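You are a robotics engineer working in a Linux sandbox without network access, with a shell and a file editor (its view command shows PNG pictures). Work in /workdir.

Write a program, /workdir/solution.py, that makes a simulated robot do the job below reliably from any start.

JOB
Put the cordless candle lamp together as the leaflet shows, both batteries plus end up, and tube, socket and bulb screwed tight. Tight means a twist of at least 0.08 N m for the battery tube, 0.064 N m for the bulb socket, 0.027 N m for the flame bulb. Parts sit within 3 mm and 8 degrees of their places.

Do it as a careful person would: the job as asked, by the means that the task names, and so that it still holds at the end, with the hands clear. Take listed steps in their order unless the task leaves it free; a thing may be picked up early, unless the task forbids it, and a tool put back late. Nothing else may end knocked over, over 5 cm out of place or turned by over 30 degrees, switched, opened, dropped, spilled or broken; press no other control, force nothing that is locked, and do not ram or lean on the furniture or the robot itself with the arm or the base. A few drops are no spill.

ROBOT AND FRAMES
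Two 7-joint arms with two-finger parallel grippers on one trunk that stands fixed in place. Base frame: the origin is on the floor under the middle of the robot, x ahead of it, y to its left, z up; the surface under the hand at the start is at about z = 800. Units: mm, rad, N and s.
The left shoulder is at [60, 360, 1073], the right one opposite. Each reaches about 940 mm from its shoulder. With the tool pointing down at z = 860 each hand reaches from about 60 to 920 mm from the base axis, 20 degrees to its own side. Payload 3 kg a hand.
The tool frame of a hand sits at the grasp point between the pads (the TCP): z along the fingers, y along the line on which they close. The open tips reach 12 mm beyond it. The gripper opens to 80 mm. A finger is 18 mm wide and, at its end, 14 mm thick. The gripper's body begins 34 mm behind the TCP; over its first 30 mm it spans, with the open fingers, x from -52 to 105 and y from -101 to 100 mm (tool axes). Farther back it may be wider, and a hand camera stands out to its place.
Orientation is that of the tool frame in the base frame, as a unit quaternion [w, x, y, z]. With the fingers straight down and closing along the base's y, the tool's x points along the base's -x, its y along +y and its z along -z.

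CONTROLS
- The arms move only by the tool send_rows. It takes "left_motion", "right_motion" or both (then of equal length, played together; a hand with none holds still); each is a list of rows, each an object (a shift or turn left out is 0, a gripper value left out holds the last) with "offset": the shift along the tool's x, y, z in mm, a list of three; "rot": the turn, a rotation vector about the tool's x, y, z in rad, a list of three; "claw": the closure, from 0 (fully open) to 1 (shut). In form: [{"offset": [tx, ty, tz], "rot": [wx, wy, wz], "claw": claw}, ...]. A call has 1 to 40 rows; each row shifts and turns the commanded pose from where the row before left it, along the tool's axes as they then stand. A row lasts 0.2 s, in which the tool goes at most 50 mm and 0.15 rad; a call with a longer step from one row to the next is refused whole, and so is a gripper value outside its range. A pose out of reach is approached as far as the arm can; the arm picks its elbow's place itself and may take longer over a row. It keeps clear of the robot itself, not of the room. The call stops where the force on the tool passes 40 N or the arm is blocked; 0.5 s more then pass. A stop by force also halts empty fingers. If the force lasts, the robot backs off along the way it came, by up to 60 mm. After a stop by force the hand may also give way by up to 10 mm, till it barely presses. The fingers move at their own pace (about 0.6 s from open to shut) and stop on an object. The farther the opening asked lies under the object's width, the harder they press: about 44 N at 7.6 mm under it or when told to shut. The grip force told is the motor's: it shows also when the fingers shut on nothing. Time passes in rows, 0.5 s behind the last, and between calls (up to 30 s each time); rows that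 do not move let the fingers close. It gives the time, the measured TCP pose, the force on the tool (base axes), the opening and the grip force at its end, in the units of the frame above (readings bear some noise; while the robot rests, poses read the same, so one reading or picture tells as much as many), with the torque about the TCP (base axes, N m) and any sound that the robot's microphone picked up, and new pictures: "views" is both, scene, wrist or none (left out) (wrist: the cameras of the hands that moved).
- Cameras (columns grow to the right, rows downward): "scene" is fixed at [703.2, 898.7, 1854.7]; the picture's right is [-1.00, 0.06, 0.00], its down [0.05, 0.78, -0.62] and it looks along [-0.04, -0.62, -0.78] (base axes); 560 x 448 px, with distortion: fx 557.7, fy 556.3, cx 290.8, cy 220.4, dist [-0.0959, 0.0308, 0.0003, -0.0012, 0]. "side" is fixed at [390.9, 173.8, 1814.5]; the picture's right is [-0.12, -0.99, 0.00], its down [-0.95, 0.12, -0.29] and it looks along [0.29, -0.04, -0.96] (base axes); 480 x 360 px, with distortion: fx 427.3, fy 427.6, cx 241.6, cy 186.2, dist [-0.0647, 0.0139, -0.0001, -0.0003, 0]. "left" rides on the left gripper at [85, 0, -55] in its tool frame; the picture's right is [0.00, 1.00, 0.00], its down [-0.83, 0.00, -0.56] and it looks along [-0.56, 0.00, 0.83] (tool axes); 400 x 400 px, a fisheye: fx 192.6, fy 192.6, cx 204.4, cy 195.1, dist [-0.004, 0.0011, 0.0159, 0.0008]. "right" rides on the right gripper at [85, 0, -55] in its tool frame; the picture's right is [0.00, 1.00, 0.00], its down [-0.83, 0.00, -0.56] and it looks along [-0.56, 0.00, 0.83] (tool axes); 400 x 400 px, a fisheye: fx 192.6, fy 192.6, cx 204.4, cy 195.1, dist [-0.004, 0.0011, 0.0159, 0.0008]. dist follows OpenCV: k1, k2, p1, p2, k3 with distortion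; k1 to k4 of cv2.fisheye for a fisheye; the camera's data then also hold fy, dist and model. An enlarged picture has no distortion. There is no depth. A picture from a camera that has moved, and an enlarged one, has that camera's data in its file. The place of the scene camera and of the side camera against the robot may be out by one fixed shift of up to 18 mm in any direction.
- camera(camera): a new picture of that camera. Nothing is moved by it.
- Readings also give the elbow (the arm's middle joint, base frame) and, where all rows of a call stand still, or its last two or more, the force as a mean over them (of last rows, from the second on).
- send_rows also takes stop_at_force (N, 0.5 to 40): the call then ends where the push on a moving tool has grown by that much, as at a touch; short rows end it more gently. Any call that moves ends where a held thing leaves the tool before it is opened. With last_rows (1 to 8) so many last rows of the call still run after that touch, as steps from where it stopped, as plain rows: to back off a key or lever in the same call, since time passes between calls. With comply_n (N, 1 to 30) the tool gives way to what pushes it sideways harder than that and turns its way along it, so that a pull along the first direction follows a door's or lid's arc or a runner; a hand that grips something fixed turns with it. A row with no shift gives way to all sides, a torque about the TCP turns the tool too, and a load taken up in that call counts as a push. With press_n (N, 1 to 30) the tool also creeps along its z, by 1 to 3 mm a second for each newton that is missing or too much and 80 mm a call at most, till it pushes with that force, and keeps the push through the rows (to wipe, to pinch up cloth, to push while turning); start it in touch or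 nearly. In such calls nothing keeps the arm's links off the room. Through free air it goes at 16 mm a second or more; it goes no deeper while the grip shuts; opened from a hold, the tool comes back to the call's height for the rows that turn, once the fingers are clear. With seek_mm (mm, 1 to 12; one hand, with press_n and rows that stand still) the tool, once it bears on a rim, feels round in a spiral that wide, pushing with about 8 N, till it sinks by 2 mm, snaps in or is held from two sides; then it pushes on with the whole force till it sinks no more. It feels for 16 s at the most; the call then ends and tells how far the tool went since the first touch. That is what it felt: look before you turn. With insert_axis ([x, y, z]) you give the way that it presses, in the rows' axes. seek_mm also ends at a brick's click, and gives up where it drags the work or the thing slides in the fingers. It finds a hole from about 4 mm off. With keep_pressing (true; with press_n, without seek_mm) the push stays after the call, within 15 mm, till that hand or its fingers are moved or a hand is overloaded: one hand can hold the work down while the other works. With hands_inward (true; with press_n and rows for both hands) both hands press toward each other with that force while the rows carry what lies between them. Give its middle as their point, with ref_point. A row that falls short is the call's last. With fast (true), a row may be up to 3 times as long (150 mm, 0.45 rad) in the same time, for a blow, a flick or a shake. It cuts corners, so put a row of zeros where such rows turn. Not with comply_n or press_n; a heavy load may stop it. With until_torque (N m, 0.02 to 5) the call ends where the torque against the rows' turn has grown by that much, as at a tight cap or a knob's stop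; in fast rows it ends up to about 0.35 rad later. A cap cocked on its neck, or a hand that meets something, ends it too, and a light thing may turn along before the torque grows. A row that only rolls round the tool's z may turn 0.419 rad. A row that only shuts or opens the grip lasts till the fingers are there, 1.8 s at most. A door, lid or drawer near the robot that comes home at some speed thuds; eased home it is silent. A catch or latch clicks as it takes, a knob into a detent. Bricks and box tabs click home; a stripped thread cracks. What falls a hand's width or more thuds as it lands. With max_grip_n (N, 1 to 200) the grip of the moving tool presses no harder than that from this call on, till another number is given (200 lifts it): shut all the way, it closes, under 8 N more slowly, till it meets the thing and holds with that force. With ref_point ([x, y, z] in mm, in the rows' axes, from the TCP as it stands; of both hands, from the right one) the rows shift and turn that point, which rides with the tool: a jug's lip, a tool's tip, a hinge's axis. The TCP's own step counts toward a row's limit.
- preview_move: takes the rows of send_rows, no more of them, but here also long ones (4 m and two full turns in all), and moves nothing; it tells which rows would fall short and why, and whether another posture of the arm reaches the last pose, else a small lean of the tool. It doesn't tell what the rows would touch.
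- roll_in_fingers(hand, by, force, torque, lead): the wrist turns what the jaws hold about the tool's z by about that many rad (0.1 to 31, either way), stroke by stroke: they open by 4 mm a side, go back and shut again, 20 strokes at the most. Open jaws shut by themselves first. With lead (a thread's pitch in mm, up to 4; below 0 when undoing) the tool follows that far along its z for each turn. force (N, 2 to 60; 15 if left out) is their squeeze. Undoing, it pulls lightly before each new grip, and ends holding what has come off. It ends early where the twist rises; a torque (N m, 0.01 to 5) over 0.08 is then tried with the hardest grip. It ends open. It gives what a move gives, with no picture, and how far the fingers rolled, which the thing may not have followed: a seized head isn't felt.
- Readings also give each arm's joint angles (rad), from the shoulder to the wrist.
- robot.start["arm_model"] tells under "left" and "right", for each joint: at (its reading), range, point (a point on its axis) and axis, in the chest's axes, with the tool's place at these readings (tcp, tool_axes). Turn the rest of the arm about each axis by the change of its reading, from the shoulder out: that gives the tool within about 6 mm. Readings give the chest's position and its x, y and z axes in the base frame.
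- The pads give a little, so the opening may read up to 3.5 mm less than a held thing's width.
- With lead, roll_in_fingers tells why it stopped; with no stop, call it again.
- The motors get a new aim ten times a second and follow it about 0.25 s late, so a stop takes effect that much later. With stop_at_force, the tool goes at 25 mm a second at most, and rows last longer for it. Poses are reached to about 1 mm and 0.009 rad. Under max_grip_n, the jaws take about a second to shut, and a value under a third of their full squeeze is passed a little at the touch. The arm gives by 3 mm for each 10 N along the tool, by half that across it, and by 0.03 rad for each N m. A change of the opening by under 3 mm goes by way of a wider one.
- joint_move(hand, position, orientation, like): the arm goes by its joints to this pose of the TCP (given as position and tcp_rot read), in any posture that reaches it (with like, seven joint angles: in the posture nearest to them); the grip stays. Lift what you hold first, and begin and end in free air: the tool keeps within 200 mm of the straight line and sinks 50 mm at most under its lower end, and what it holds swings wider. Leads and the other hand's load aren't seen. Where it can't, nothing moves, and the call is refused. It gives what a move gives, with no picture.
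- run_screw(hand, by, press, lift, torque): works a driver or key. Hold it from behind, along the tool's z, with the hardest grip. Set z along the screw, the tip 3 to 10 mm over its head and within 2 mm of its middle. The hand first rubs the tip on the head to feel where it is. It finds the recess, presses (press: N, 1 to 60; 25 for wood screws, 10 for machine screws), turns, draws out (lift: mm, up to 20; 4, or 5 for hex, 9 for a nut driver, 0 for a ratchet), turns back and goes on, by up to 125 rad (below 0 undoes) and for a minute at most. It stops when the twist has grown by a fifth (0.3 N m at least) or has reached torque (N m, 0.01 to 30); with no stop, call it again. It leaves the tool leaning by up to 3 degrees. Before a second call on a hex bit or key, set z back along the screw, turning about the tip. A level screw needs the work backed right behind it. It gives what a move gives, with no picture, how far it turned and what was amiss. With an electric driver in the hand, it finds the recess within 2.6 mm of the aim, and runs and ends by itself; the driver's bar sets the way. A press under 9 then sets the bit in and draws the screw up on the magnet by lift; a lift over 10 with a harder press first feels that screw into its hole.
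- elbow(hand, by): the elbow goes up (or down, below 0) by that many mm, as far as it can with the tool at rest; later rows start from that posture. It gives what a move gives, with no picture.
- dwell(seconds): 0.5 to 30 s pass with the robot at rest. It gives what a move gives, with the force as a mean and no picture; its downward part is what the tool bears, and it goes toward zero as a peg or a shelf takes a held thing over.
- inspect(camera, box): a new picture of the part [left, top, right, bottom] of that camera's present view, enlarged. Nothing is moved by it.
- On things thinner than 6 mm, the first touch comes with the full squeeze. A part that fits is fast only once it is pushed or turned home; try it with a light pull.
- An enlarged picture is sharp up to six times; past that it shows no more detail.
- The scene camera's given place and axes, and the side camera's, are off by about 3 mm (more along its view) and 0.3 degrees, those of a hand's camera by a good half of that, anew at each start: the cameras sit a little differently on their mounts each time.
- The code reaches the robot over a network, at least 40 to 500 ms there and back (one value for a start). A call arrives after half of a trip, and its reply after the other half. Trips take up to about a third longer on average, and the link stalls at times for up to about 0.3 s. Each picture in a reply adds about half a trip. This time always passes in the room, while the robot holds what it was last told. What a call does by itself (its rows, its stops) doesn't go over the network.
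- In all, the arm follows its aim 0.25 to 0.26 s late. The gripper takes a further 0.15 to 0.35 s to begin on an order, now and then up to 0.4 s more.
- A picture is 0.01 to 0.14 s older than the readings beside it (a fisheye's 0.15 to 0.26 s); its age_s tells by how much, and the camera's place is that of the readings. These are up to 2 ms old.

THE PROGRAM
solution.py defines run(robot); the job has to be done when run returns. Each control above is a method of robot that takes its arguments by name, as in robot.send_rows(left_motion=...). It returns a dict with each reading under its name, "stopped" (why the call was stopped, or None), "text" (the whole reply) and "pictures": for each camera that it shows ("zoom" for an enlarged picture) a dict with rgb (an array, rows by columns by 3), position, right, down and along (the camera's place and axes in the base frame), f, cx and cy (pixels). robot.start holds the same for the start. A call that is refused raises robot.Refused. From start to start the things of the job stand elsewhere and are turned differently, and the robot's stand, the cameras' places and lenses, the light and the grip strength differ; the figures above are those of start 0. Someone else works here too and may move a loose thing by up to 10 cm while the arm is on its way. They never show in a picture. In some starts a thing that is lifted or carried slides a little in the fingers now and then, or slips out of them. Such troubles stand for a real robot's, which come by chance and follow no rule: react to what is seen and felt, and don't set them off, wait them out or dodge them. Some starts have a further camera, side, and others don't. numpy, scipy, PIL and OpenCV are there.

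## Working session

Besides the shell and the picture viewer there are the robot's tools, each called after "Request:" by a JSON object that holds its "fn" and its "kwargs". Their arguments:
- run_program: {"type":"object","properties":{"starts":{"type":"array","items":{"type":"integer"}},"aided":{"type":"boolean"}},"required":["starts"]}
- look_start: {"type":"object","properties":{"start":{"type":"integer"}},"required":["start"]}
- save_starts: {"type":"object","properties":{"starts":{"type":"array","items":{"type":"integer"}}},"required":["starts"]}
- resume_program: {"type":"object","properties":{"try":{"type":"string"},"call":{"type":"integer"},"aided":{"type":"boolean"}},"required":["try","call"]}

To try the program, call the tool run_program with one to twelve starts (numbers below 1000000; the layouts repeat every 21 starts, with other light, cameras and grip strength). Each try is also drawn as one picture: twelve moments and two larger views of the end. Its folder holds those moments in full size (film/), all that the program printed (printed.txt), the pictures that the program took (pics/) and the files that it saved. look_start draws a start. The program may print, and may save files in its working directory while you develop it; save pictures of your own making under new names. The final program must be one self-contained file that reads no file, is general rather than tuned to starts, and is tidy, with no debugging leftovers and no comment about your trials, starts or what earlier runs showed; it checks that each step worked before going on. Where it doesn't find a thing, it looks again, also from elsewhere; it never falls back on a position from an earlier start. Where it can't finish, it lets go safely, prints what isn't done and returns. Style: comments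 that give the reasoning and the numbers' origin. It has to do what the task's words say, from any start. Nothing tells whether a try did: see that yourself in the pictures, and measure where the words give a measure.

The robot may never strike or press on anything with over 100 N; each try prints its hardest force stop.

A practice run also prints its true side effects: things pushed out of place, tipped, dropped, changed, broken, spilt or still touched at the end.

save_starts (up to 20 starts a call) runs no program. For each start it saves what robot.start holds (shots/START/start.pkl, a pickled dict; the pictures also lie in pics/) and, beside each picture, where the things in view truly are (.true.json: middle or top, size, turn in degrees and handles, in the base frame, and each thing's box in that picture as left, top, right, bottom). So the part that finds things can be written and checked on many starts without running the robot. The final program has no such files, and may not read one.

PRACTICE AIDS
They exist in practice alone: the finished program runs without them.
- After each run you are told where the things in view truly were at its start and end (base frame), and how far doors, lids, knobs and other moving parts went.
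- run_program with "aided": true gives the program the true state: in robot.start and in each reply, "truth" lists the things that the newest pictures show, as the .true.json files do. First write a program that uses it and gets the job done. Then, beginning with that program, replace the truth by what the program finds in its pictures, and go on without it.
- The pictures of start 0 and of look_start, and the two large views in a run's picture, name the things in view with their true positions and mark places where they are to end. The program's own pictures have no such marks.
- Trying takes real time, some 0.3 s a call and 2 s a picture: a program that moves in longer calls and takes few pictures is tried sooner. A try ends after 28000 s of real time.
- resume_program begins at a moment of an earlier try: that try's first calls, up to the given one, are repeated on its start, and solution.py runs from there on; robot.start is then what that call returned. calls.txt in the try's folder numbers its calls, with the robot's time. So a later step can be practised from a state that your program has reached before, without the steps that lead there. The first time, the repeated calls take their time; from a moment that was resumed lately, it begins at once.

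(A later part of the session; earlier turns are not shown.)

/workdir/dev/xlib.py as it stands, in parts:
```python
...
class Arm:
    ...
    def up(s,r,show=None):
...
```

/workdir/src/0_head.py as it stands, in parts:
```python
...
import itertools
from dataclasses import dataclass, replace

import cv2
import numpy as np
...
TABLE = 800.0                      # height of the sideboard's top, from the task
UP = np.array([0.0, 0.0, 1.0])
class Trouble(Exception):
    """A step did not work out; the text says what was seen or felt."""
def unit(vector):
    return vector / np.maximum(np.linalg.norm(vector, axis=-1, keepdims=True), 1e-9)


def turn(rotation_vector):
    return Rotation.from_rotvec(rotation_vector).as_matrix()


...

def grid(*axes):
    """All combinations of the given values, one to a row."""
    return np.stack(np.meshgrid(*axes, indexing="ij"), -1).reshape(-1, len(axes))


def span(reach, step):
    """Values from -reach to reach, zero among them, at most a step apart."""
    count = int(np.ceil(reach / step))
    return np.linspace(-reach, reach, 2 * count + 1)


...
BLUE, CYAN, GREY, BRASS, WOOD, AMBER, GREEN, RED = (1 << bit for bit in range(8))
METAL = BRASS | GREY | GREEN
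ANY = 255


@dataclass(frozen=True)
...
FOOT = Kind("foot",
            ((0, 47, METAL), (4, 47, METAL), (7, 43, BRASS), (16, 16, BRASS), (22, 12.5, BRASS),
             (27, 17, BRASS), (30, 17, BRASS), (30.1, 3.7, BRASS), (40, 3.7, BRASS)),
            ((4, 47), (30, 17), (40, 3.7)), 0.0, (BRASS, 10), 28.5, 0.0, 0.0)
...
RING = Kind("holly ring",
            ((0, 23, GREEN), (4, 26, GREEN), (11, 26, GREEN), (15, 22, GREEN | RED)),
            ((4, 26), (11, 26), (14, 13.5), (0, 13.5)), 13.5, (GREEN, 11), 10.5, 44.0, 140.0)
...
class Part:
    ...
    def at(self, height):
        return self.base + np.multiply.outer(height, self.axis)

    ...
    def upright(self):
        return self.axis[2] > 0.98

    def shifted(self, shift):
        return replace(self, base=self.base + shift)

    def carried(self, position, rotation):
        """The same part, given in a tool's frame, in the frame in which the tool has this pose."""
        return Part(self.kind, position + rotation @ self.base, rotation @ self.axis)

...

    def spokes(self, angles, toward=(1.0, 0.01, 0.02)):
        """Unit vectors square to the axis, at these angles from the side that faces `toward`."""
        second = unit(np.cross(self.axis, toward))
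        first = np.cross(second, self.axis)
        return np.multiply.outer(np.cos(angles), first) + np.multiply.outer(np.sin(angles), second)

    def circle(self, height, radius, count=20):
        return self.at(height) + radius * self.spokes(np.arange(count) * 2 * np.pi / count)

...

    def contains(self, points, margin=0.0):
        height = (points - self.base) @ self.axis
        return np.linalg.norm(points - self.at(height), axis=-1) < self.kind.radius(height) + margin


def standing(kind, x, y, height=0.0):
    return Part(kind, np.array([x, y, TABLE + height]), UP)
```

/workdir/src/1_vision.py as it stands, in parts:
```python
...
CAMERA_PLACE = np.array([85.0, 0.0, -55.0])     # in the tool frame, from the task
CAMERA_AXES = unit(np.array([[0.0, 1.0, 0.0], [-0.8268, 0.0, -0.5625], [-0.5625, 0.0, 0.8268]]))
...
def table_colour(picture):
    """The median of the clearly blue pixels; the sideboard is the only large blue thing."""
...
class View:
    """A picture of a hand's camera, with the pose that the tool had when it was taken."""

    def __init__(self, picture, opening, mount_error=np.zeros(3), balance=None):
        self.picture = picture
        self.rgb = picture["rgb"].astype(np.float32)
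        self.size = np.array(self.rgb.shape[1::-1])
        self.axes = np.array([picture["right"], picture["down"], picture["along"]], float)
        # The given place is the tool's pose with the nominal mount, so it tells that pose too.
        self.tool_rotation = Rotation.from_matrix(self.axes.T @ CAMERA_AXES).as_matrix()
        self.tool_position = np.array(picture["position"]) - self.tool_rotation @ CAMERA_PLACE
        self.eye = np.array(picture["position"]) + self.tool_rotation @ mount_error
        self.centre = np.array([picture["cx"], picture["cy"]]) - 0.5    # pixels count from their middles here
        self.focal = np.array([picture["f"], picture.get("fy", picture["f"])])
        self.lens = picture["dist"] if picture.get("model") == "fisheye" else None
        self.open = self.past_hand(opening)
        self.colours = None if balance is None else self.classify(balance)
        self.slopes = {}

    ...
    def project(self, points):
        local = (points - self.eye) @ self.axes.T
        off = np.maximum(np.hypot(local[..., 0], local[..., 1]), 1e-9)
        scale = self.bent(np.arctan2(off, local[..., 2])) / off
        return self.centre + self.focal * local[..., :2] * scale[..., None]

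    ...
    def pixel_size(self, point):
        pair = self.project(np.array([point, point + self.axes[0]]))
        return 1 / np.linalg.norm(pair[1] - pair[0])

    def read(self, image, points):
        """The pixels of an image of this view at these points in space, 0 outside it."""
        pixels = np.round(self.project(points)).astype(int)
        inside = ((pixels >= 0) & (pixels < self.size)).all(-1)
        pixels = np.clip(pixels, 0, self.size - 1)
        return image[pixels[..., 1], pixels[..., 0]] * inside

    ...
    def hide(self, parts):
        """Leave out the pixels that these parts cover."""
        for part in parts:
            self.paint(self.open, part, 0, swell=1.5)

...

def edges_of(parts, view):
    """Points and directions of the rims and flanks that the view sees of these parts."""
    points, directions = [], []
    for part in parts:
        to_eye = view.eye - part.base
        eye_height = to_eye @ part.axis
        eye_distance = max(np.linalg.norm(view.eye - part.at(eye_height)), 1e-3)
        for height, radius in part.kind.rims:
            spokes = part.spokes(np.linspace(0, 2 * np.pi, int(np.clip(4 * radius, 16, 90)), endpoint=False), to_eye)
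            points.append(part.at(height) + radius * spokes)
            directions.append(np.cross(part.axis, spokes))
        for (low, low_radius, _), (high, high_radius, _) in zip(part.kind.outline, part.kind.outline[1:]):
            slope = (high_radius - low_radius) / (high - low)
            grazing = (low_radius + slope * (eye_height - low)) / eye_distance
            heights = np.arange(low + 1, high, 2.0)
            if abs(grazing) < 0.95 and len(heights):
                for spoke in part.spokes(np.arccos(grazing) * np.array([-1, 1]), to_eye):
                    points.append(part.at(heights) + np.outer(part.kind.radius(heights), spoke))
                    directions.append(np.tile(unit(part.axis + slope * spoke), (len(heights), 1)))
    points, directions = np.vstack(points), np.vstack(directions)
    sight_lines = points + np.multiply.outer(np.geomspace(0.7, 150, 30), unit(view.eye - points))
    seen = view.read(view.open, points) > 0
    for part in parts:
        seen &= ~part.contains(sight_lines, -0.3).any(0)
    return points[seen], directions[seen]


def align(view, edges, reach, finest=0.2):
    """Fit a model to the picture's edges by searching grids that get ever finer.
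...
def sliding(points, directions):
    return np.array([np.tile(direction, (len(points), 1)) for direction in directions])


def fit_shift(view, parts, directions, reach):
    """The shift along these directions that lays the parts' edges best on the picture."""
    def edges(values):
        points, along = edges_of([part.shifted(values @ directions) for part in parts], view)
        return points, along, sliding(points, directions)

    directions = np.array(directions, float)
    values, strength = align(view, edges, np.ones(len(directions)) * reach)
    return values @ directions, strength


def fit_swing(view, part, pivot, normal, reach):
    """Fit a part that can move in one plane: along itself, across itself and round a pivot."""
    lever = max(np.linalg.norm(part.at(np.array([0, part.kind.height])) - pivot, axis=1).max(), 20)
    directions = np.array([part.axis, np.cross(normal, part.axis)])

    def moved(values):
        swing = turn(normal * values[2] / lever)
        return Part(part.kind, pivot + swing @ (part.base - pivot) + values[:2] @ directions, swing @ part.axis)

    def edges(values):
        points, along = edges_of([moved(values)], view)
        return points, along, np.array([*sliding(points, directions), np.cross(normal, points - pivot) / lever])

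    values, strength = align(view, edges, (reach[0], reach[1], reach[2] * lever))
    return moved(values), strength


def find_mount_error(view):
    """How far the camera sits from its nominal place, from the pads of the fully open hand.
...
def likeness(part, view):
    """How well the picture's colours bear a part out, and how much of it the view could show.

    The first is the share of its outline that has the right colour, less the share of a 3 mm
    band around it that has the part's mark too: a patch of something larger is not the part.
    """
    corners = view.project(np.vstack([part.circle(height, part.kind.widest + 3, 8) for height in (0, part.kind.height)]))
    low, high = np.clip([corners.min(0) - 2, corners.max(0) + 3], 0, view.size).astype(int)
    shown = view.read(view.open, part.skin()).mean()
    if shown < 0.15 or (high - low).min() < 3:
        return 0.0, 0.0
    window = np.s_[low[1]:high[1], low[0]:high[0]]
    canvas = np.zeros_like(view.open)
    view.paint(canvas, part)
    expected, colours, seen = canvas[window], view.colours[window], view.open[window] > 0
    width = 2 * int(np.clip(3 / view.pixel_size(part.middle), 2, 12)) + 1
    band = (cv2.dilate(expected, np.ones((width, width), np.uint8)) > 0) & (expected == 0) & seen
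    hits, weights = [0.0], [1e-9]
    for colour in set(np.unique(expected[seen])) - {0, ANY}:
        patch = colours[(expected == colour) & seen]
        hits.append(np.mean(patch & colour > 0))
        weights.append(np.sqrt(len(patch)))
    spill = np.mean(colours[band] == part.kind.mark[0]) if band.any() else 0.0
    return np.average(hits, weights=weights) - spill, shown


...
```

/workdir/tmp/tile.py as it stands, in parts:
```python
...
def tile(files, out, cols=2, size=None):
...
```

View /workdir/tmp/a.png

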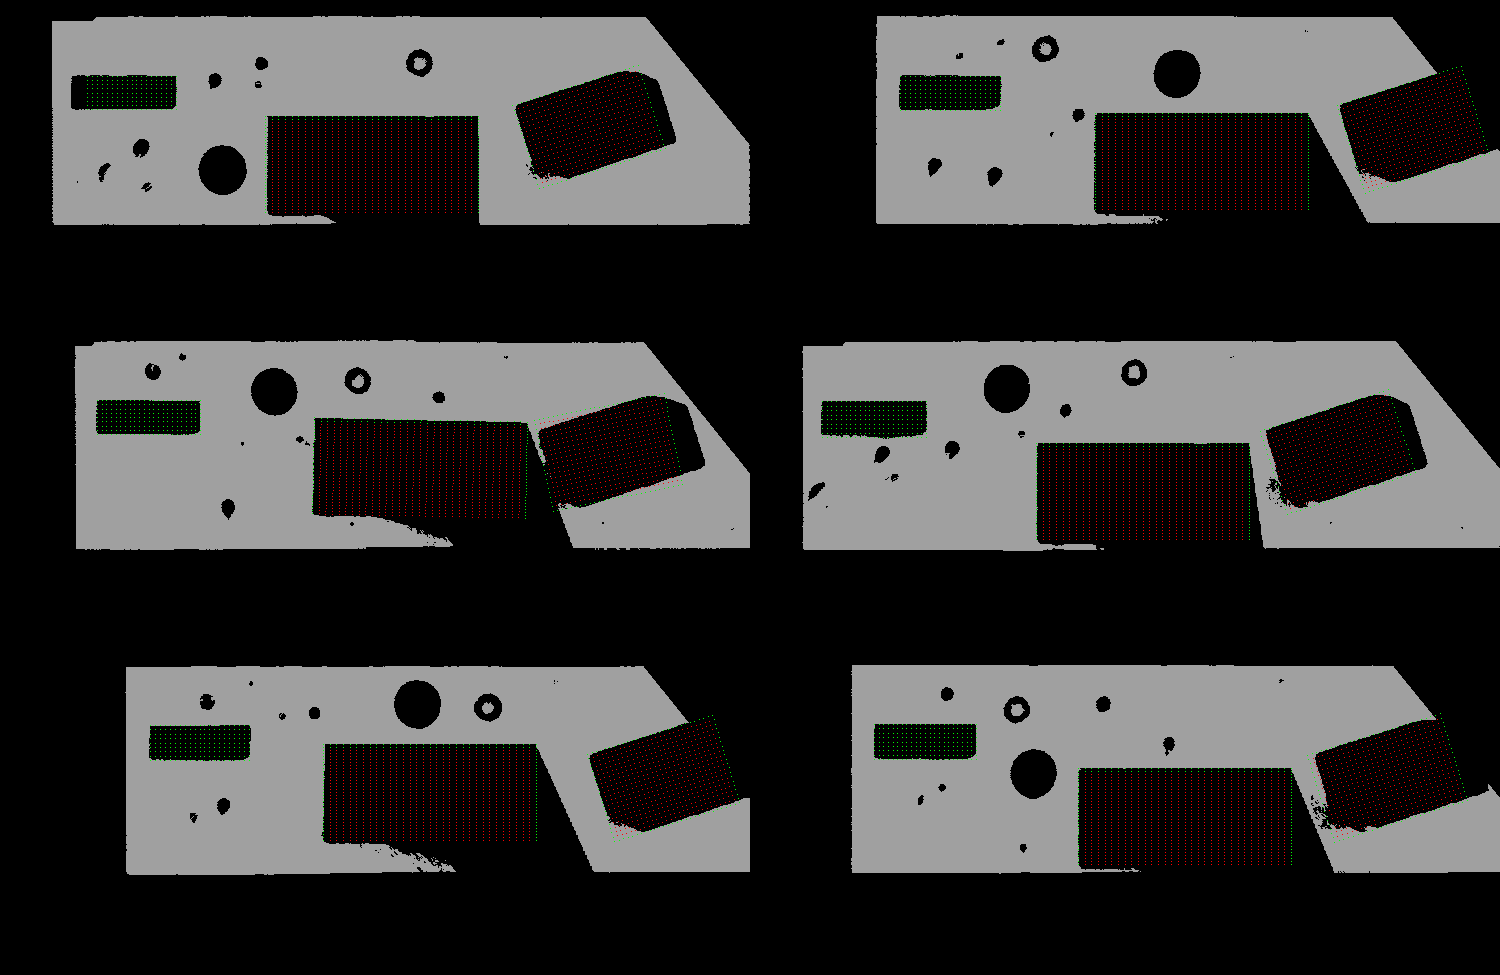

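```bash
cd /workdir; cat > dev/show.py <<'E'
PAL={0:(0,0,0),BLUE:(110,60,30),CYAN:(255,220,0),GREY:(190,190,190),BRASS:(0,200,220),WOOD:(90,110,170),AMBER:(0,120,255),GREEN:(0,190,0),RED:(0,0,255)}
def class_image(v):
    lut=np.zeros((256,3),np.uint8)
    for k,c in PAL.items(): lut[k]=c
    im=lut[v.colours]; im[v.open==0]//=3; return im
def overlay(v,groups=(),scale=1):
    im=v.picture['rgb'][:,:,::-1].copy(); im[v.open==0]=im[v.open==0]*0.75
    if scale!=1: im=cv2.resize(im,None,fx=scale,fy=scale,interpolation=cv2.INTER_CUBIC)
    for k,parts in enumerate(groups):
        if not parts: continue
        pts,_=edges_of(parts,v)
        for u in (v.project(pts)+.5)*scale-.5:
            cv2.circle(im,tuple(np.round(u*16).astype(int).tolist()),10,[(0,255,0),(255,0,255),(0,255,255)][k%3],-1,cv2.LINE_AA,4)
    return im
E
cat > tmp/t2.py <<'E'
import glob,pickle,time,sys
exec(''.join(open(f).read() for f in sorted(glob.glob('src/[0-3]*.py'))+['dev/show.py']))
np.set_printoptions(precision=1,suppress=True,linewidth=200)
sys.path.insert(0,'tmp'); from tile import tile
K={'weighted lamp foot':FOOT,**{k.name:k for k in LEAFLET_ORDER}}
ims=[]
for s in (36,40,33,38):
    D=pickle.load(open(f'runs/015_start{s}/data.pkl','rb')); cal={}
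    for d in D:
        if d['tag']=='wide' and d['side'] not in cal: cal[d['side']]=(find_mount_error(View(d['pic'],80))[0],table_colour(d['pic']))
    for i,d in enumerate(D):
        if d['tag']!='sur': continue
        v=View(d['pic'],80,*cal[d['side']]); ps=[]; es=[]
        for t in d['truth']:
            if t['name'] in K:
                p=standing(K[t['name']],*t['centre'][:2]); l,sh=likeness(p,v)
                if sh>.95 and l>.4:
                    e,q=fit_shift(v,[p],[(1,0,0),(0,1,0)],6); ps.append(p.shifted(e)); es.append(f'{t["name"][-6:]}{e[:2]}')
        if i in(2,5,8): print(s,d['side'],*es)
        if s in(36,40) and i in (2,5): ims+=[overlay(v,[ps]),class_image(v)]
tile(ims,'tmp/a.png',4)
E
python tmp/t2.py
```

```text
36 right attery[1.8 3. ] attery[2.1 3.5] sleeve[3.6 2. ] y tube[3.2 2.4] socket[2.5 3.9]
36 right p foot[1.5 1.9] attery[2.2 2.2] attery[1.5 2.2] sleeve[2.  0.6] y tube[2.9 0.5] e bulb[1.7 2.2]
36 left p foot[0.  2.7] attery[0.2 2.4] y tube[0.6 2.5] socket[-0.1  2.4]
40 right p foot[ 3.2 -0.4] attery[ 2.3 -0.9] attery[ 2.5 -1. ] sleeve[3.4 0.6] y ring[4.6 5. ] y tube[2.2 0. ] e bulb[ 3.  -1.5]
40 right p foot[ 3.  -1.9] attery[ 1.1 -1. ] sleeve[ 3.  -1.4] y tube[ 1.4 -1. ] e bulb[ 2.1 -2.9]
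40 left p foot[3.3 0. ] attery[2.3 0.4] attery[1.4 0.8] sleeve[1.7 0.9] y ring[ 2.4 -2.7] socket[2.  0.4] e bulb[2.  0.6]
33 right p foot[1.4 2.8] attery[3.  1.9] attery[0.3 2.6] sleeve[-0.1  2.1] y tube[1.9 1.8] socket[0.3 1.8] e bulb[0.7 1.2]
33 right p foot[2.  1.4] attery[1.7 1.1] attery[0.9 2. ] sleeve[0.6 0.7] y tube[2.2 1.5] socket[0.5 0.9] e bulb[-0.3  1.7]
33 left p foot[1.9 1. ] attery[1.1 1.1] attery[1.1 1.7] sleeve[0.3 2.7] socket[1.1 2.5]
38 right p foot[-1.   2.4] attery[-1.9  1. ] attery[-1.6  1.9] sleeve[-2.7  1.8] y ring[-0.1 -7. ] e bulb[-1.2  2.1]
38 right attery[-0.5  1.6] attery[-0.7  0.6] sleeve[-2.5  0.9] y ring[-2.6  4.8] e bulb[-1.6  0.2]
38 left p foot[-1.8  0.6] attery[-1.2  0.5] attery[-2.6  1.3] y ring[-4.2 -3.1] y tube[-1.4  0.5] e bulb[-2.2 -3.7]
```

View /workdir/tmp/a.png

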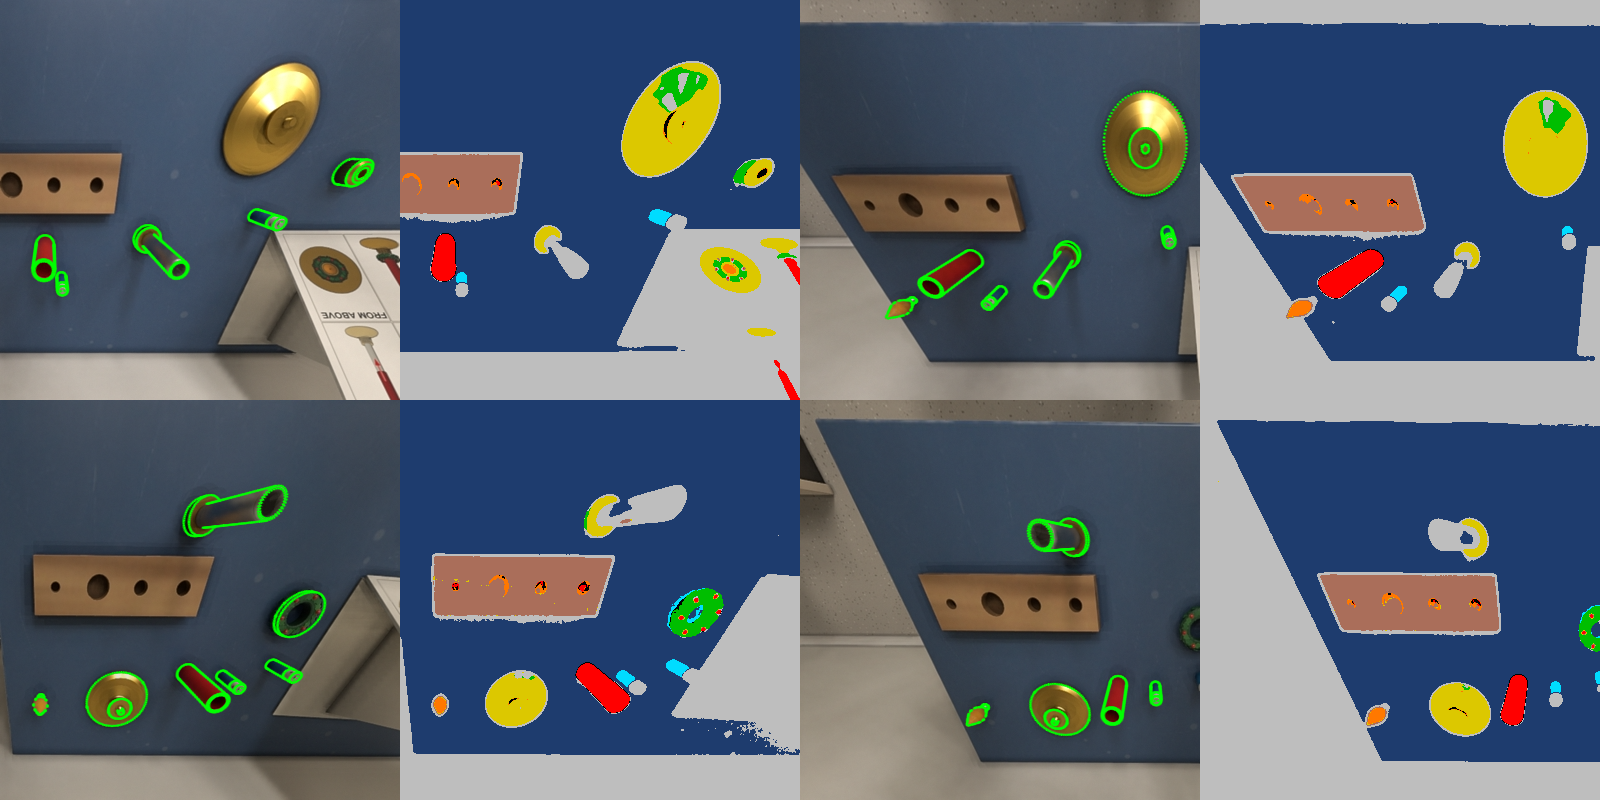

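```bash
cd /workdir; cat > tmp/t3.py <<'E'
import glob,pickle,time,sys
exec(''.join(open(f).read() for f in sorted(glob.glob('src/[0-3]*.py'))+['dev/show.py']))
from scipy.optimize import least_squares
np.set_printoptions(precision=1,suppress=True,linewidth=200)
K={'weighted lamp foot':FOOT,**{k.name:k for k in LEAFLET_ORDER}}; del K['holly ring']
for f in sorted(glob.glob('runs/015*/data.pkl')):
    D=pickle.load(open(f,'rb')); cal={}; obs={'left':[],'right':[]}; bias={}
    for d in D:
        if d['tag']=='wide' and d['side'] not in cal:
            cal[d['side']]=(find_mount_error(View(d['pic'],80))[0],table_colour(d['pic'])); bias[d['side']]=d['p']-View(d['pic'],80).tool_position
    for i,d in enumerate(D):
        if d['tag']!='sur': continue
        v=View(d['pic'],80,*cal[d['side']])
        for t in d['truth']:
            if t['name'] in K:
                p=standing(K[t['name']],*t['centre'][:2]); l,sh=likeness(p,v)
                if sh>.95 and l>.45:
                    e,q=fit_shift(v,[p],[(1,0,0),(0,1,0)],6); obs[d['side']].append((v.eye,p.middle,p.middle+e))
    out=f[9:16]
    for s,o in obs.items():
        E,T,M=map(np.array,zip(*o))
        def res(x):
            r=Rotation.from_rotvec(x[3:]/1000).apply(M-E); e=E+x[:3]; P=e+r*((T[:,2]-e[:,2])/r[:,2])[:,None]
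            return np.r_[(P-T)[:,:2].ravel()/.5,x[3:]/3,x[:3]/3]
        r=least_squares(res,np.zeros(6),loss='soft_l1'); out+=f' | {s} n={len(o)} corr {r.x[:3]} rot {r.x[3:]} rms {np.median(abs(r.fun))*.5:.2f} reading-cam {bias[s]}'
    print(out)
E
python tmp/t3.py
```

```text
start33 | left n=5 corr [-0.2 -1.9 -0.5] rot [-1.4  3.5  2.1] rms 0.28 reading-cam [-0.  -1.5  0.3] | right n=18 corr [-0.1 -0.8 -1.4] rot [-1.6  1.7 -2.2] rms 0.26 reading-cam [-1.3 -0.6 -0.4]
start34 | left n=11 corr [ 0.1 -2.1 -0.5] rot [ 2.  -1.   1.4] rms 0.16 reading-cam [ 0.1 -1.5  0.5] | right n=15 corr [-1.  -2.1 -2.5] rot [4.3 0.2 4.1] rms 0.41 reading-cam [-1.4 -0.5 -0.4]
start35 | left n=6 corr [-1.1  0.9  0.3] rot [-0.2  2.1  1.1] rms 0.19 reading-cam [-1.7 -0.   0.7] | right n=15 corr [ 1.6  1.5 -1.3] rot [ 0.8  3.9 -3.2] rms 0.29 reading-cam [-0.5  1.8 -0.4]
start36 | left n=6 corr [ 0.2 -1.8 -0.2] rot [-1.6  0.4 -1.6] rms 0.17 reading-cam [ 0.  -1.7  0.3] | right n=14 corr [-2.  -0.8 -1.3] rot [-3.2 -0.5 -0.4] rms 0.26 reading-cam [-1.8 -0.7 -0.5]
start37 | left n=8 corr [ 0.6 -0.2 -0.9] rot [ 0.3  2.  -1.2] rms 0.24 reading-cam [-0.1 -1.3  0.4] | right n=13 corr [-0.2 -1.2 -2.1] rot [ 3.8  1.5 -3.8] rms 0.34 reading-cam [-0.8 -0.1 -0.2]
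start38 | left n=11 corr [-0.  -0.2 -0.5] rot [-0.8 -4.3  1.4] rms 0.13 reading-cam [1.1 0.2 0.5] | right n=13 corr [ 1.7 -3.  -1.7] rot [ 3.9 -0.3  1.3] rms 0.30 reading-cam [ 1.2 -1.1 -0.4]
start39 | left n=8 corr [1.1 1.3 0.7] rot [ 1.9 -0.  -1.9] rms 0.22 reading-cam [1.8 0.5 0.3] | right n=14 corr [ 1.7 -2.  -1.8] rot [ 3.  -0.3 -1.4] rms 0.20 reading-cam [ 1.3 -1.2 -0.8]
start40 | left n=10 corr [-1.1 -0.3  0.5] rot [-0.2  2.5 -0.7] rms 0.24 reading-cam [-1.1 -0.7  0.4] | right n=16 corr [-1.5 -0.2 -1.2] rot [3.  1.3 1.9] rms 0.31 reading-cam [-1.2  0.8 -0.6]
start43 | left n=12 corr [-0.2  1.2 -1.5] rot [-4.1  1.4  3.2] rms 0.32 reading-cam [0.4 1.5 0.2] | right n=16 corr [ 3.2  0.4 -1.5] rot [ 1.5  4.7 -0.4] rms 0.32 reading-cam [ 1.5  0.3 -0.6]
start45 | left n=9 corr [-0.2  1.1 -0.8] rot [ 0.5 -1.8 -0.3] rms 0.19 reading-cam [-0.1  1.1  0.8] | right n=14 corr [ 0.3  0.2 -2.1] rot [ 0.5 -6.7 -1. ] rms 0.29 reading-cam [ 1.   0.5 -0. ]
```

```bash
cd /workdir; python - <<'E'
import re
s=open('src/0_head.py').read()
s=s.replace("from dataclasses import dataclass, replace\n","from dataclasses import dataclass, replace\nfrom functools import cached_property\n")
s=s.replace('''((0, 47, METAL), (4, 47, METAL), (7, 43, BRASS), (16, 16, BRASS), (22, 12.5, BRASS),
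             (27, 17, BRASS), (30, 17, BRASS), (30.1, 3.7, BRASS), (40, 3.7, BRASS)),''','''((0, 47, METAL), (4, 47, METAL), (7, 43, GOLD), (16, 16, GOLD), (22, 12.5, GOLD),
             (27, 17, GOLD), (30, 17, GOLD), (30.1, 3.7, GOLD), (40, 3.7, GOLD)),''')
s=s.replace("METAL = BRASS | GREY | GREEN\n","METAL = BRASS | GREY | GREEN\nGOLD = BRASS | GREEN               # the fringe of a highlight on brass\nHOLLY = GREEN | RED | CYAN         # leaves, berries, and dark leaves against the top\n")
s=s.replace("((0, 23, GREEN), (4, 26, GREEN), (11, 26, GREEN), (15, 22, GREEN | RED))","((0, 23, HOLLY), (4, 26, HOLLY), (11, 26, HOLLY), (15, 22, HOLLY))")
old=s[s.index("    def spokes("):s.index("    def contains(")]
new='''    def sides(self, toward):
        """Two unit vectors square to the axis and to each other, the first facing `toward`."""
        first = unit(toward - self.axis * (self.axis @ toward))
        return np.array([first, np.cross(self.axis, first)])

    @cached_property
    def any_sides(self):
        return self.sides(np.eye(3)[np.abs(self.axis).argmin()])

    def circle(self, height, radius, count=20):
        return self.at(height) + radius * spokes(np.arange(count) * 2 * np.pi / count, self.any_sides)

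    @cached_property
    def skin(self):
        """Points on the surface, about 9 mm apart: closer than the thinnest piece of a hand."""
        heights = np.union1d([point[0] for point in self.kind.outline], np.arange(0, self.kind.height, 9.0))
        return np.vstack([self.circle(height, radius, max(8, int(0.7 * radius)))
                          for height, radius in zip(heights, self.kind.radius(heights))])

'''
s=s.replace(old,new)
s=s.replace('''def grid(*axes):''','''def spokes(angles, sides):
    return np.stack([np.cos(angles), np.sin(angles)], -1) @ sides


def square_to(vectors, axes):
    """The unit vectors along what is left of these vectors without their share along the axes."""
    return unit(vectors - axes * np.sum(vectors * axes, -1, keepdims=True))


def grid(*axes):''')
s=s.replace("first = unit(toward - self.axis * (self.axis @ toward))","first = square_to(toward, self.axis)")
open('src/0_head.py','w').write(s)

s=open('src/1_vision.py').read()
s=s.replace('''            spokes = part.spokes(np.linspace(0, 2 * np.pi, int(np.clip(4 * radius, 16, 90)), endpoint=False), to_eye)
            points.append(part.at(height) + radius * spokes)
            directions.append(np.cross(part.axis, spokes))''','''            angles = np.linspace(0, 2 * np.pi, int(np.clip(4 * radius, 16, 90)), endpoint=False)
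            points.append(part.at(height) + radius * spokes(angles, sides))
            directions.append(spokes(angles + np.pi / 2, sides))''')
s=s.replace("        eye_height = to_eye @ part.axis\n","        eye_height, sides = to_eye @ part.axis, part.sides(to_eye)\n")
s=s.replace("part.spokes(np.arccos(grazing) * np.array([-1, 1]), to_eye)","spokes(np.arccos(grazing) * np.array([-1, 1]), sides)")
s=s.replace("part.skin()","part.skin")
s=s.replace("def __init__(self, picture, opening, mount_error=np.zeros(3), balance=None):","def __init__(self, picture, opening, offset=np.zeros(3), mount_error=np.zeros(3), balance=None):")
s=s.replace('''        # The given place is the tool's pose with the nominal mount, so it tells that pose too.
''','''        # The given place is the tool's pose with the nominal mount, but for a steady offset from
        # the arm's own readings; so it tells that pose too.
''')
s=s.replace('''np.array(picture["position"]) - self.tool_rotation @ CAMERA_PLACE''','''picture["position"] + offset - self.tool_rotation @ CAMERA_PLACE''')
s=s.replace('''self.eye = np.array(picture["position"]) + self.tool_rotation @ mount_error''','''self.eye = self.tool_position + self.tool_rotation @ (CAMERA_PLACE + mount_error)''')
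old=s[s.index("def fit_shift("):s.index("def fit_swing(")]
new='''def fit_place(view, parts, reach, above=0.0):
    """Shift standing parts as one over the table till their edges above some height fit best."""
    level = np.eye(3)[:2]

    def edges(values):
        points, along = edges_of([part.shifted(values @ level) for part in parts], view)
        high = points[:, 2] >= TABLE + above
        return points[high], along[high], sliding(points[high], level)

    values, strength = align(view, edges, (reach, reach))
    return [part.shifted(values @ level) for part in parts], strength


def fit_rise(view, part, others, reach):
    """How much higher than expected a part is on the others' axis, and its edges' strength."""
    def edges(values):
        raised = part.shifted(values[0] * UP)
        points, along = edges_of([raised], view, others)
        level = np.abs(along[:, 2]) < 0.97
        return points[level], along[level], sliding(points[level], [UP])

    values, strength = align(view, edges, (reach,))
    return values[0], strength


'''
s=s.replace(old,new)
s=s.replace("def edges_of(parts, view):","def edges_of(parts, view, others=()):")
s=s.replace("    for part in parts:\n        seen &=","    for part in (*parts, *others):\n        seen &=")
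s=s.replace('''    hits, weights = [0.0], [1e-9]''','''    hits, weights = [0.01], [1e-9]''')
s=s.replace("hits.append(np.mean(patch & colour > 0))","hits.append(max(np.mean(patch & colour > 0), 0.01))")
s=s.replace("return np.average(hits, weights=weights) - spill, shown","return np.exp(np.average(np.log(hits), weights=weights)) - spill, shown")
s=s.replace('''    The first is the share of its outline that has the right colour, less the share of a 3 mm
    band around it that has the part's mark too: a patch of something larger is not the part.''','''    The first is the share of its outline that has the right colour (a geometric mean, so that
    each of its colours has to be there), less the share of a 3 mm band around it that has the
    part's mark too: a patch of something larger is not the part.''')
open('src/1_vision.py','w').write(s)

s=open('src/2_room.py').read()
old=s[s.index("        # Anything else that hides"):s.index("    def coloured(")]
new='''        # What else hides the top from all sides over more than 50 mm is the foot, told by its
        # brass, or the wooden block, or some other thing.
        covered = seen & ~blue & self.holds(self.cells, 4)
        brass, wood = self.coloured(views, BRASS, 10), self.coloured(views, WOOD, BLOCK_HEIGHT)
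        for region in self.regions(covered, 50):
            if brass[region].mean() < 0.4:
                outline = cv2.minAreaRect(self.cells[region][:, :2].astype(np.float32))
                self.add_box(outline, BLOCK_HEIGHT if wood[region].mean() > 0.4 else OTHER_HEIGHT)

'''
s=s.replace(old,new)
s=s.replace("        self.points = self.leaflet_points()\n","        self.points = self.leaflet_points()\n        self.boxes = []\n")
s=s.replace("square = np.ones((int(least_width / CELL),) * 2, np.uint8)","disc = cv2.getStructuringElement(cv2.MORPH_ELLIPSE, (int(least_width / CELL) | 1,) * 2)").replace("cv2.MORPH_OPEN, square","cv2.MORPH_OPEN, disc")
old=s[s.index("    def add_box("):s.index("    def hide_leaflet(")]
new='''    def add_box(self, outline, height):
        (x, y), size, degrees = outline
        middle, half, axes = np.array([x, y, TABLE]), np.add(size, 2) / 2, turn(np.radians(degrees) * UP)
        local = grid(span(half[0], 10), span(half[1], 10), np.arange(height, 0, -14))
        outer = (np.abs(local[:, :2]) > half - 1).any(1) | (local[:, 2] == height)
        self.points = np.vstack([self.points, middle + local[outer] @ axes.T])
        self.boxes.append((middle, half, axes))

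    def holds(self, points, margin=0.0):
        """Whether these points lie over the bare top, with a margin to its edges and to what
        stands on it. Behind the leaflet does not count."""
        x, y = points[..., 0], points[..., 1]
        inside = np.min([x - self.front, self.back - x, y - self.right, self.left - y], 0) > margin
        if self.leaflet is not None:
            middle, away = self.leaflet
            beside = np.abs((points - middle) @ np.cross(UP, away)) - LEAFLET_WIDTH / 2
            inside &= np.maximum(beside, (middle - points) @ away) > margin
        for middle, half, axes in self.boxes:
            inside &= (np.abs((points - middle) @ axes[:, :2]) - half).max(-1) > margin
        return inside

'''
s=s.replace(old,new)
open('src/2_room.py','w').write(s)
E
cat > src/3_hand.py <<'E'

# ---------------------------------------------------------------------------------------------
# The hand's shape and the arm's reach
# ---------------------------------------------------------------------------------------------
# A pose is six numbers: the TCP, the tool's lean from straight down as a level rotation vector,
# and its yaw. The yaw is not wrapped, so it also tells which way round the wrist is wound.

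PAD = 3.0           # the grooves in the pads cross this far beyond the TCP
FULL_OPEN = 80.0
# As (x, x, y, y, z, z) in the tool frame, from the task and side views of a hand: the palm, the
# box on its back, the camera, the camera's bracket, the wrist and the lug on the wrist.
HAND_BOXES = ((-21, 21, -103, 103, -130, -34), (-54, -21, -19, 19, -86, -43), (74, 111, -24, 24, -86, -48),
              (21, 80, -24, 24, -102, -68), (-45, 45, -45, 45, -300, -103), (-62, 0, -92, 0, -160, -110))
UPPER_ARM, FOREARM = 326.6, 392.8       # from the joints' places in the arm model
WRIST_DROP, WRIST_OFFSET = 207.0, 88.0
FOREARM_KINK = 0.21                     # between the forearm's joint axis and its line
FOREARM_RADIUS = 66.0
WIND = (-1.75, 3.3)                     # the last joint's range, less a third of a rad at each end


def finger_boxes(opening):
    """Tip and shank of both fingers, in the same form."""
    inner = opening / 2
    return [(-x, x, *sorted((side * (inner + near), side * (inner + far))), back, front)
            for side in (-1, 1) for x, near, far, back, front in ((10, 0, 15, -7, 12), (13, 8, 27, -36, -7))]


def rotation_of(poses):
    poses = np.asarray(poses)
    return turn(poses[..., [3, 4, 5]] * (1, 1, 0)) @ turn(poses[..., [3, 4, 5]] * UP) * (-1, 1, -1)


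def poses_for(point, local, yaws, tilts):
    """Poses with these yaws, tilted about the tool's y, that put a point of the tool on `point`."""
    yaws, tilts = np.broadcast_arrays(yaws, tilts)
    poses = np.stack([0 * yaws, 0 * yaws, 0 * yaws, tilts * np.sin(yaws), -tilts * np.cos(yaws), yaws], -1)
    poses[..., :3] = point - rotation_of(poses) @ local
    return poses


def tilt_of(held):
    """The tilt of the tool with which a part in the fingers stands upright."""
    return np.arctan2(-held.axis[0], -held.axis[2])


def raised(poses, by):
    return poses + np.multiply.outer(by, (0, 0, 1, 0, 0, 0))


def between(start, end, pace):
    """Poses from one to another; pace(gone, left) gives the length of each step. The steps also
    keep under the 0.15 rad that a row may turn."""
    length = max(np.linalg.norm(end[:3] - start[:3]), 1e-6)
    angle = np.linalg.norm(end[3:5] - start[3:5]) + abs(end[5] - start[5])
    longest = 0.135 * length / max(angle, 1e-9)
    gone = [0.0]
    while gone[-1] < length:
        gone.append(min(gone[-1] + min(pace(gone[-1], length - gone[-1]), longest), length))
    return start + np.outer(np.array(gone[1:]) / length, end - start)


class Reach:
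    """What poses an arm can take, by a plain model with the elbow up."""

    def __init__(self, shoulder, sign):
        self.shoulder = shoulder
        self.sign = sign        # the arms mirror each other: +1 right, -1 left

    def wrist(self, poses):
        tool = rotation_of(poses)[..., 2]
        flange = poses[..., :3] - WRIST_DROP * tool
        return flange - WRIST_OFFSET * square_to(flange - self.shoulder, tool)

    def spare(self, poses):
        """How much farther the arm could stretch."""
        return UPPER_ARM + FOREARM - np.linalg.norm(self.wrist(poses) - self.shoulder, axis=-1)

    def forearm(self, poses):
        """Unit vectors along the forearm and square to it, downward."""
        line = self.wrist(poses) - self.shoulder
        length = np.linalg.norm(line, axis=-1, keepdims=True)
        cosine = (length ** 2 + FOREARM ** 2 - UPPER_ARM ** 2) / (2 * length * FOREARM)
        dip = np.arccos(np.clip(cosine, -1, 1)) + FOREARM_KINK
        along = np.cos(dip) * line / length + np.sin(dip) * square_to(-UP, line / length)
        return along, square_to(-line, along)

    def wind(self, poses):
        """How far the last joint is wound; screwing a part on lowers the yaw."""
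        outward = square_to(self.forearm(poses)[0], rotation_of(poses)[..., 2])
        outward = np.einsum("...i,...ij->...j", outward, turn(poses[..., 3:] * (1, 1, 0)))
        return self.sign * (poses[..., 5] - np.arctan2(outward[..., 1], outward[..., 0]))

    def allows(self, poses, spare=4.0):
        """Also keeps the tool below the forearm's line or well beside it: the wrist bends little
        upward, and has to spin to get past that line."""
        along, below = self.forearm(poses)
        tool = rotation_of(poses)[..., 2]
        bend, swing = np.sum(tool * below, -1), np.abs(np.sum(tool * np.cross(along, below), -1))
        wind = self.wind(poses)
        return ((self.spare(poses) > spare) & ((bend > 0.06) | ((swing > 0.35) & (bend > -0.1)))
                & (wind > WIND[0] - 0.05) & (wind < WIND[1] + 0.05))

    def bearing(self, point):
        return np.arctan2(point[1] - self.shoulder[1], point[0] - self.shoulder[0])

    def yaws(self, point, step=0.17):
        """The yaws that the hand can take over a point, from one end of its wind to the other."""
        return self.bearing(point) + self.sign * np.linspace(*WIND, int(np.ptp(WIND) / step) + 1)

    def clearance(self, poses, opening, points, room, held=None):
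        """For each pose, the least distance of the hand, the forearm and a held part from these
        points, from the wall and, but for the fingers, from the table."""
        poses = np.atleast_2d(poses)
        rotations, wrists = rotation_of(poses), self.wrist(poses)
        corners = np.vstack([grid(box[:2], box[2:4], box[4:]) for box in HAND_BOXES])
        corners = poses[:, None, :3] + corners @ rotations.transpose(0, 2, 1)
        least = np.min([room.back - corners[..., 0].max(1), corners[..., 2].min(1) - TABLE,
                        wrists[:, 2] - FOREARM_RADIUS - TABLE], 0)
        if len(points) == 0:
            return least
        backward = unit(self.shoulder - wrists)
        offsets = (points - wrists[:, None]).astype(np.float32)
        along = np.clip(np.einsum("kni,ki->kn", offsets, backward), -30, 300)
        gaps = np.linalg.norm(offsets - along[..., None] * backward[:, None], axis=-1)
        least = np.minimum(least, gaps.min(1) - FOREARM_RADIUS)
        near = (np.linalg.norm(points - poses[:, None, :3], axis=-1) < 280).any(0)
        if near.any():
            local = ((points[near] - poses[:, None, :3]) @ rotations).astype(np.float32)
            for box in np.array([*HAND_BOXES, *finger_boxes(opening)], np.float32):
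                outside = np.maximum(np.maximum(box[::2] - local, local - box[1::2]), 0)
                least = np.minimum(least, np.sqrt(np.einsum("kni,kni->kn", outside, outside).min(1)))
            if held is not None:
                height = (local - held.base) @ held.axis
                beside = np.linalg.norm(local - held.at(height), axis=-1) - held.kind.widest
                beyond = np.maximum(-height, height - held.kind.height)
                least = np.minimum(least, np.hypot(np.maximum(beside, 0), np.maximum(beyond, 0)).min(1))
        return least


def lowest_point(pose, held):
    """How far the hand, with what it holds, reaches below the TCP."""
    points = [grid(box[:2], box[2:4], box[4:]) for box in (*HAND_BOXES, *finger_boxes(FULL_OPEN))]
    return -(np.vstack(points if held is None else [*points, held.skin]) @ rotation_of(pose)[2]).min()


class Arm:
    """One arm: its moves, its grip and its camera."""

    def __init__(self, robot, side):
        self.robot, self.side = robot, side
        start = robot.start
        shoulder = np.array(start["arm_model"][side]["point"][0]) @ start["chest axes"] + start["chest position"]
        self.reach = Reach(shoulder, 1 if side == "right" else -1)
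        self.held = None            # the part in the fingers, in the tool frame
        self.take_readings(start)
        self.aim = self.pose        # rows add to the commanded pose, which is not told
        self.lens = start["pictures"][side]
        self.offset = self.pose[:3] - View(self.lens, self.opening).tool_position
        self.mount_error = self.balance = None

    def take_readings(self, reply):
        w, x, y, z = reply[f"{self.side}_tcp_rot"]
        rotation = Rotation.from_quat([x, y, z, w]).as_matrix()
        lean = unit(np.cross(-UP, rotation[:, 2])) * np.arccos(np.clip(-rotation[2, 2], -1, 1))
        across = turn(-lean) @ rotation[:, 1]
        self.pose = np.array([*reply[f"{self.side}_position"], *lean[:2], np.arctan2(-across[0], across[1])])
        wind = -reply[f"{self.side}_joint angles"][6]
        self.pose[5] += 2 * np.pi * np.round(self.reach.sign * (wind - self.reach.wind(self.pose)) / (2 * np.pi))
        self.opening = reply[f"{self.side}_grip_width"]
        self.force = np.array(reply[f"{self.side}_force"])
        self.torque = np.array(reply[f"{self.side}_ft_torque"])

    def rows_to(self, poses):
        poses = np.vstack([self.aim, poses])
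        rotations = rotation_of(poses)
        shifts = np.einsum("ni,nij->nj", np.diff(poses[:, :3], axis=0), rotations[:-1])
        turns = Rotation.from_matrix(rotations[:-1].transpose(0, 2, 1) @ rotations[1:]).as_rotvec()
        return [{"offset": shift.tolist(), "rot": rot.tolist()} for shift, rot in zip(shifts, turns)]

    def send(self, rows, **options):
        reply = self.robot.send_rows(**{f"{self.side}_motion": rows}, **options)
        self.take_readings(reply)
        if self.held is not None and self.opening < 2 * self.held.kind.radius(self.held.kind.grip) * 0.3:
            name, self.held, self.aim = self.held.kind.name, None, self.pose
            raise Trouble(f"the {name} left the fingers")
        return reply

    def can_follow(self, poses):
        """Ask the robot itself. A third of the poses tell as much as all."""
        poses = poses[::-1][::max(3, len(poses) // 39 + 1)][::-1]
        reply = self.robot.preview_move(**{f"{self.side}_motion": self.rows_to(poses)})
        return not reply[f"{self.side} hand would fall short"]

    def follow(self, poses, opening=None, **options):
        """Go through these poses, a row each. Returns the last reply."""
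        for first in range(0, len(poses), 39):
            chunk = poses[first:first + 39]
            last = first + 39 >= len(poses)
            rows = self.rows_to(chunk) + [{}] * last
            if opening is not None:
                rows[0]["claw"] = 1 - opening / FULL_OPEN
            reply = self.send(rows, **{name: value for name, value in options.items() if last or name != "views"})
            if reply["stopped"] or "press_n" in options:
                self.aim = self.pose
                break
            # A pose is met to about 1 mm. Within that, the reading and the sum of the rows are
            # both fair guesses of the commanded pose; beyond it, only the reading is.
            miss = self.pose - chunk[-1]
            astray = np.linalg.norm(miss[:3]) > 3 or np.abs(miss[3:]).max() > 0.015
            self.aim = chunk[-1] + miss * last * (1.0 if astray else 0.4)
        return reply

    def go(self, poses, **options):
        """Follow a way through free air, and make sure of its end."""
        goal = poses[-1]
        for _ in range(3):
            reply = self.follow(poses, **options)
            if reply["stopped"]:
                raise Trouble(f"the {self.side} arm was stopped: {reply['stopped']}")
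            miss = self.pose - goal
            if np.linalg.norm(miss[:3]) < 3 and np.abs(miss[3:]).max() < 0.015:
                return reply
            if np.linalg.norm(miss[:3]) > 25:
                break
            poses = self.line(goal)
        raise Trouble(f"the {self.side} arm fell {np.linalg.norm(miss[:3]):.0f} mm short")

    def line(self, goal):
        """A straight way that starts gently and ends in short rows, which are met more exactly."""
        return between(self.aim, goal, lambda gone, left: min(45, 8 + gone, 1 + 0.6 * left))

    def feel(self, goal, pace, force):
        """Go straight at `pace` mm a row till the push grows by `force`; tells if it did."""
        return bool(self.follow(between(self.aim, goal, lambda gone, left: pace), stop_at_force=force)["stopped"])

    def shut(self, force):
        self.send([{"claw": 1.0}], max_grip_n=force)

    def open(self, opening):
        self.held = None
        self.send([{"claw": 1 - min(opening, FULL_OPEN) / FULL_OPEN}], max_grip_n=200)

    def holding(self, pose=None):
        """The held part in the base frame."""
        pose = self.pose if pose is None else pose
        return self.held.carried(pose[:3], rotation_of(pose))

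    def calibrate(self, picture):
        error, strength = find_mount_error(View(picture, self.opening))
        if strength < 0.6:
            raise Trouble(f"the {self.side} camera does not show its fingers")
        self.mount_error, self.balance = error, table_colour(picture)

    def view(self, picture):
        return View(picture, self.opening, self.offset, self.mount_error, self.balance)

    def zoom(self, box):
        return self.view(self.robot.inspect(camera=self.side, box=box)["pictures"]["zoom"])

    def look_at(self, points, margin=10.0):
        """An enlarged picture with these points in it, and a margin in mm around them."""
        rotation = rotation_of(self.pose)
        right, down, along = CAMERA_AXES @ rotation.T
        place = self.pose[:3] + rotation @ CAMERA_PLACE
        wide = View({**self.lens, "position": place, "right": right, "down": down, "along": along}, self.opening)
        pixels = wide.project(points)
        side = np.ptp(pixels, axis=0).max() + 2 * margin / wide.pixel_size(points.mean(0))
        side = np.clip(side, wide.size[0] / 6, 0.6 * wide.size[0])      # sharp up to six times
        corner = np.clip((pixels.min(0) + pixels.max(0) - side) / 2, 0, wide.size - side)
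        return self.zoom([int(value) for value in (*corner, *(corner + side))])

E
grep -rh "fall short" runs/*/printed.txt | cut -c1-400 | head -5
```

```text
{'stopped': None, 'text': 'right hand would fall short: row 1, 2 (row 1: the arm is stretched; short by 154.0 mm and 0.0 rad; another posture of the arm reaches the last pose)', 'right hand would fall short': 'row 1, 2 (row 1: the arm is stretched; short by 154.0 mm and 0.0 rad; another posture of the arm reaches the last pose)', 'pictures': {}}
```

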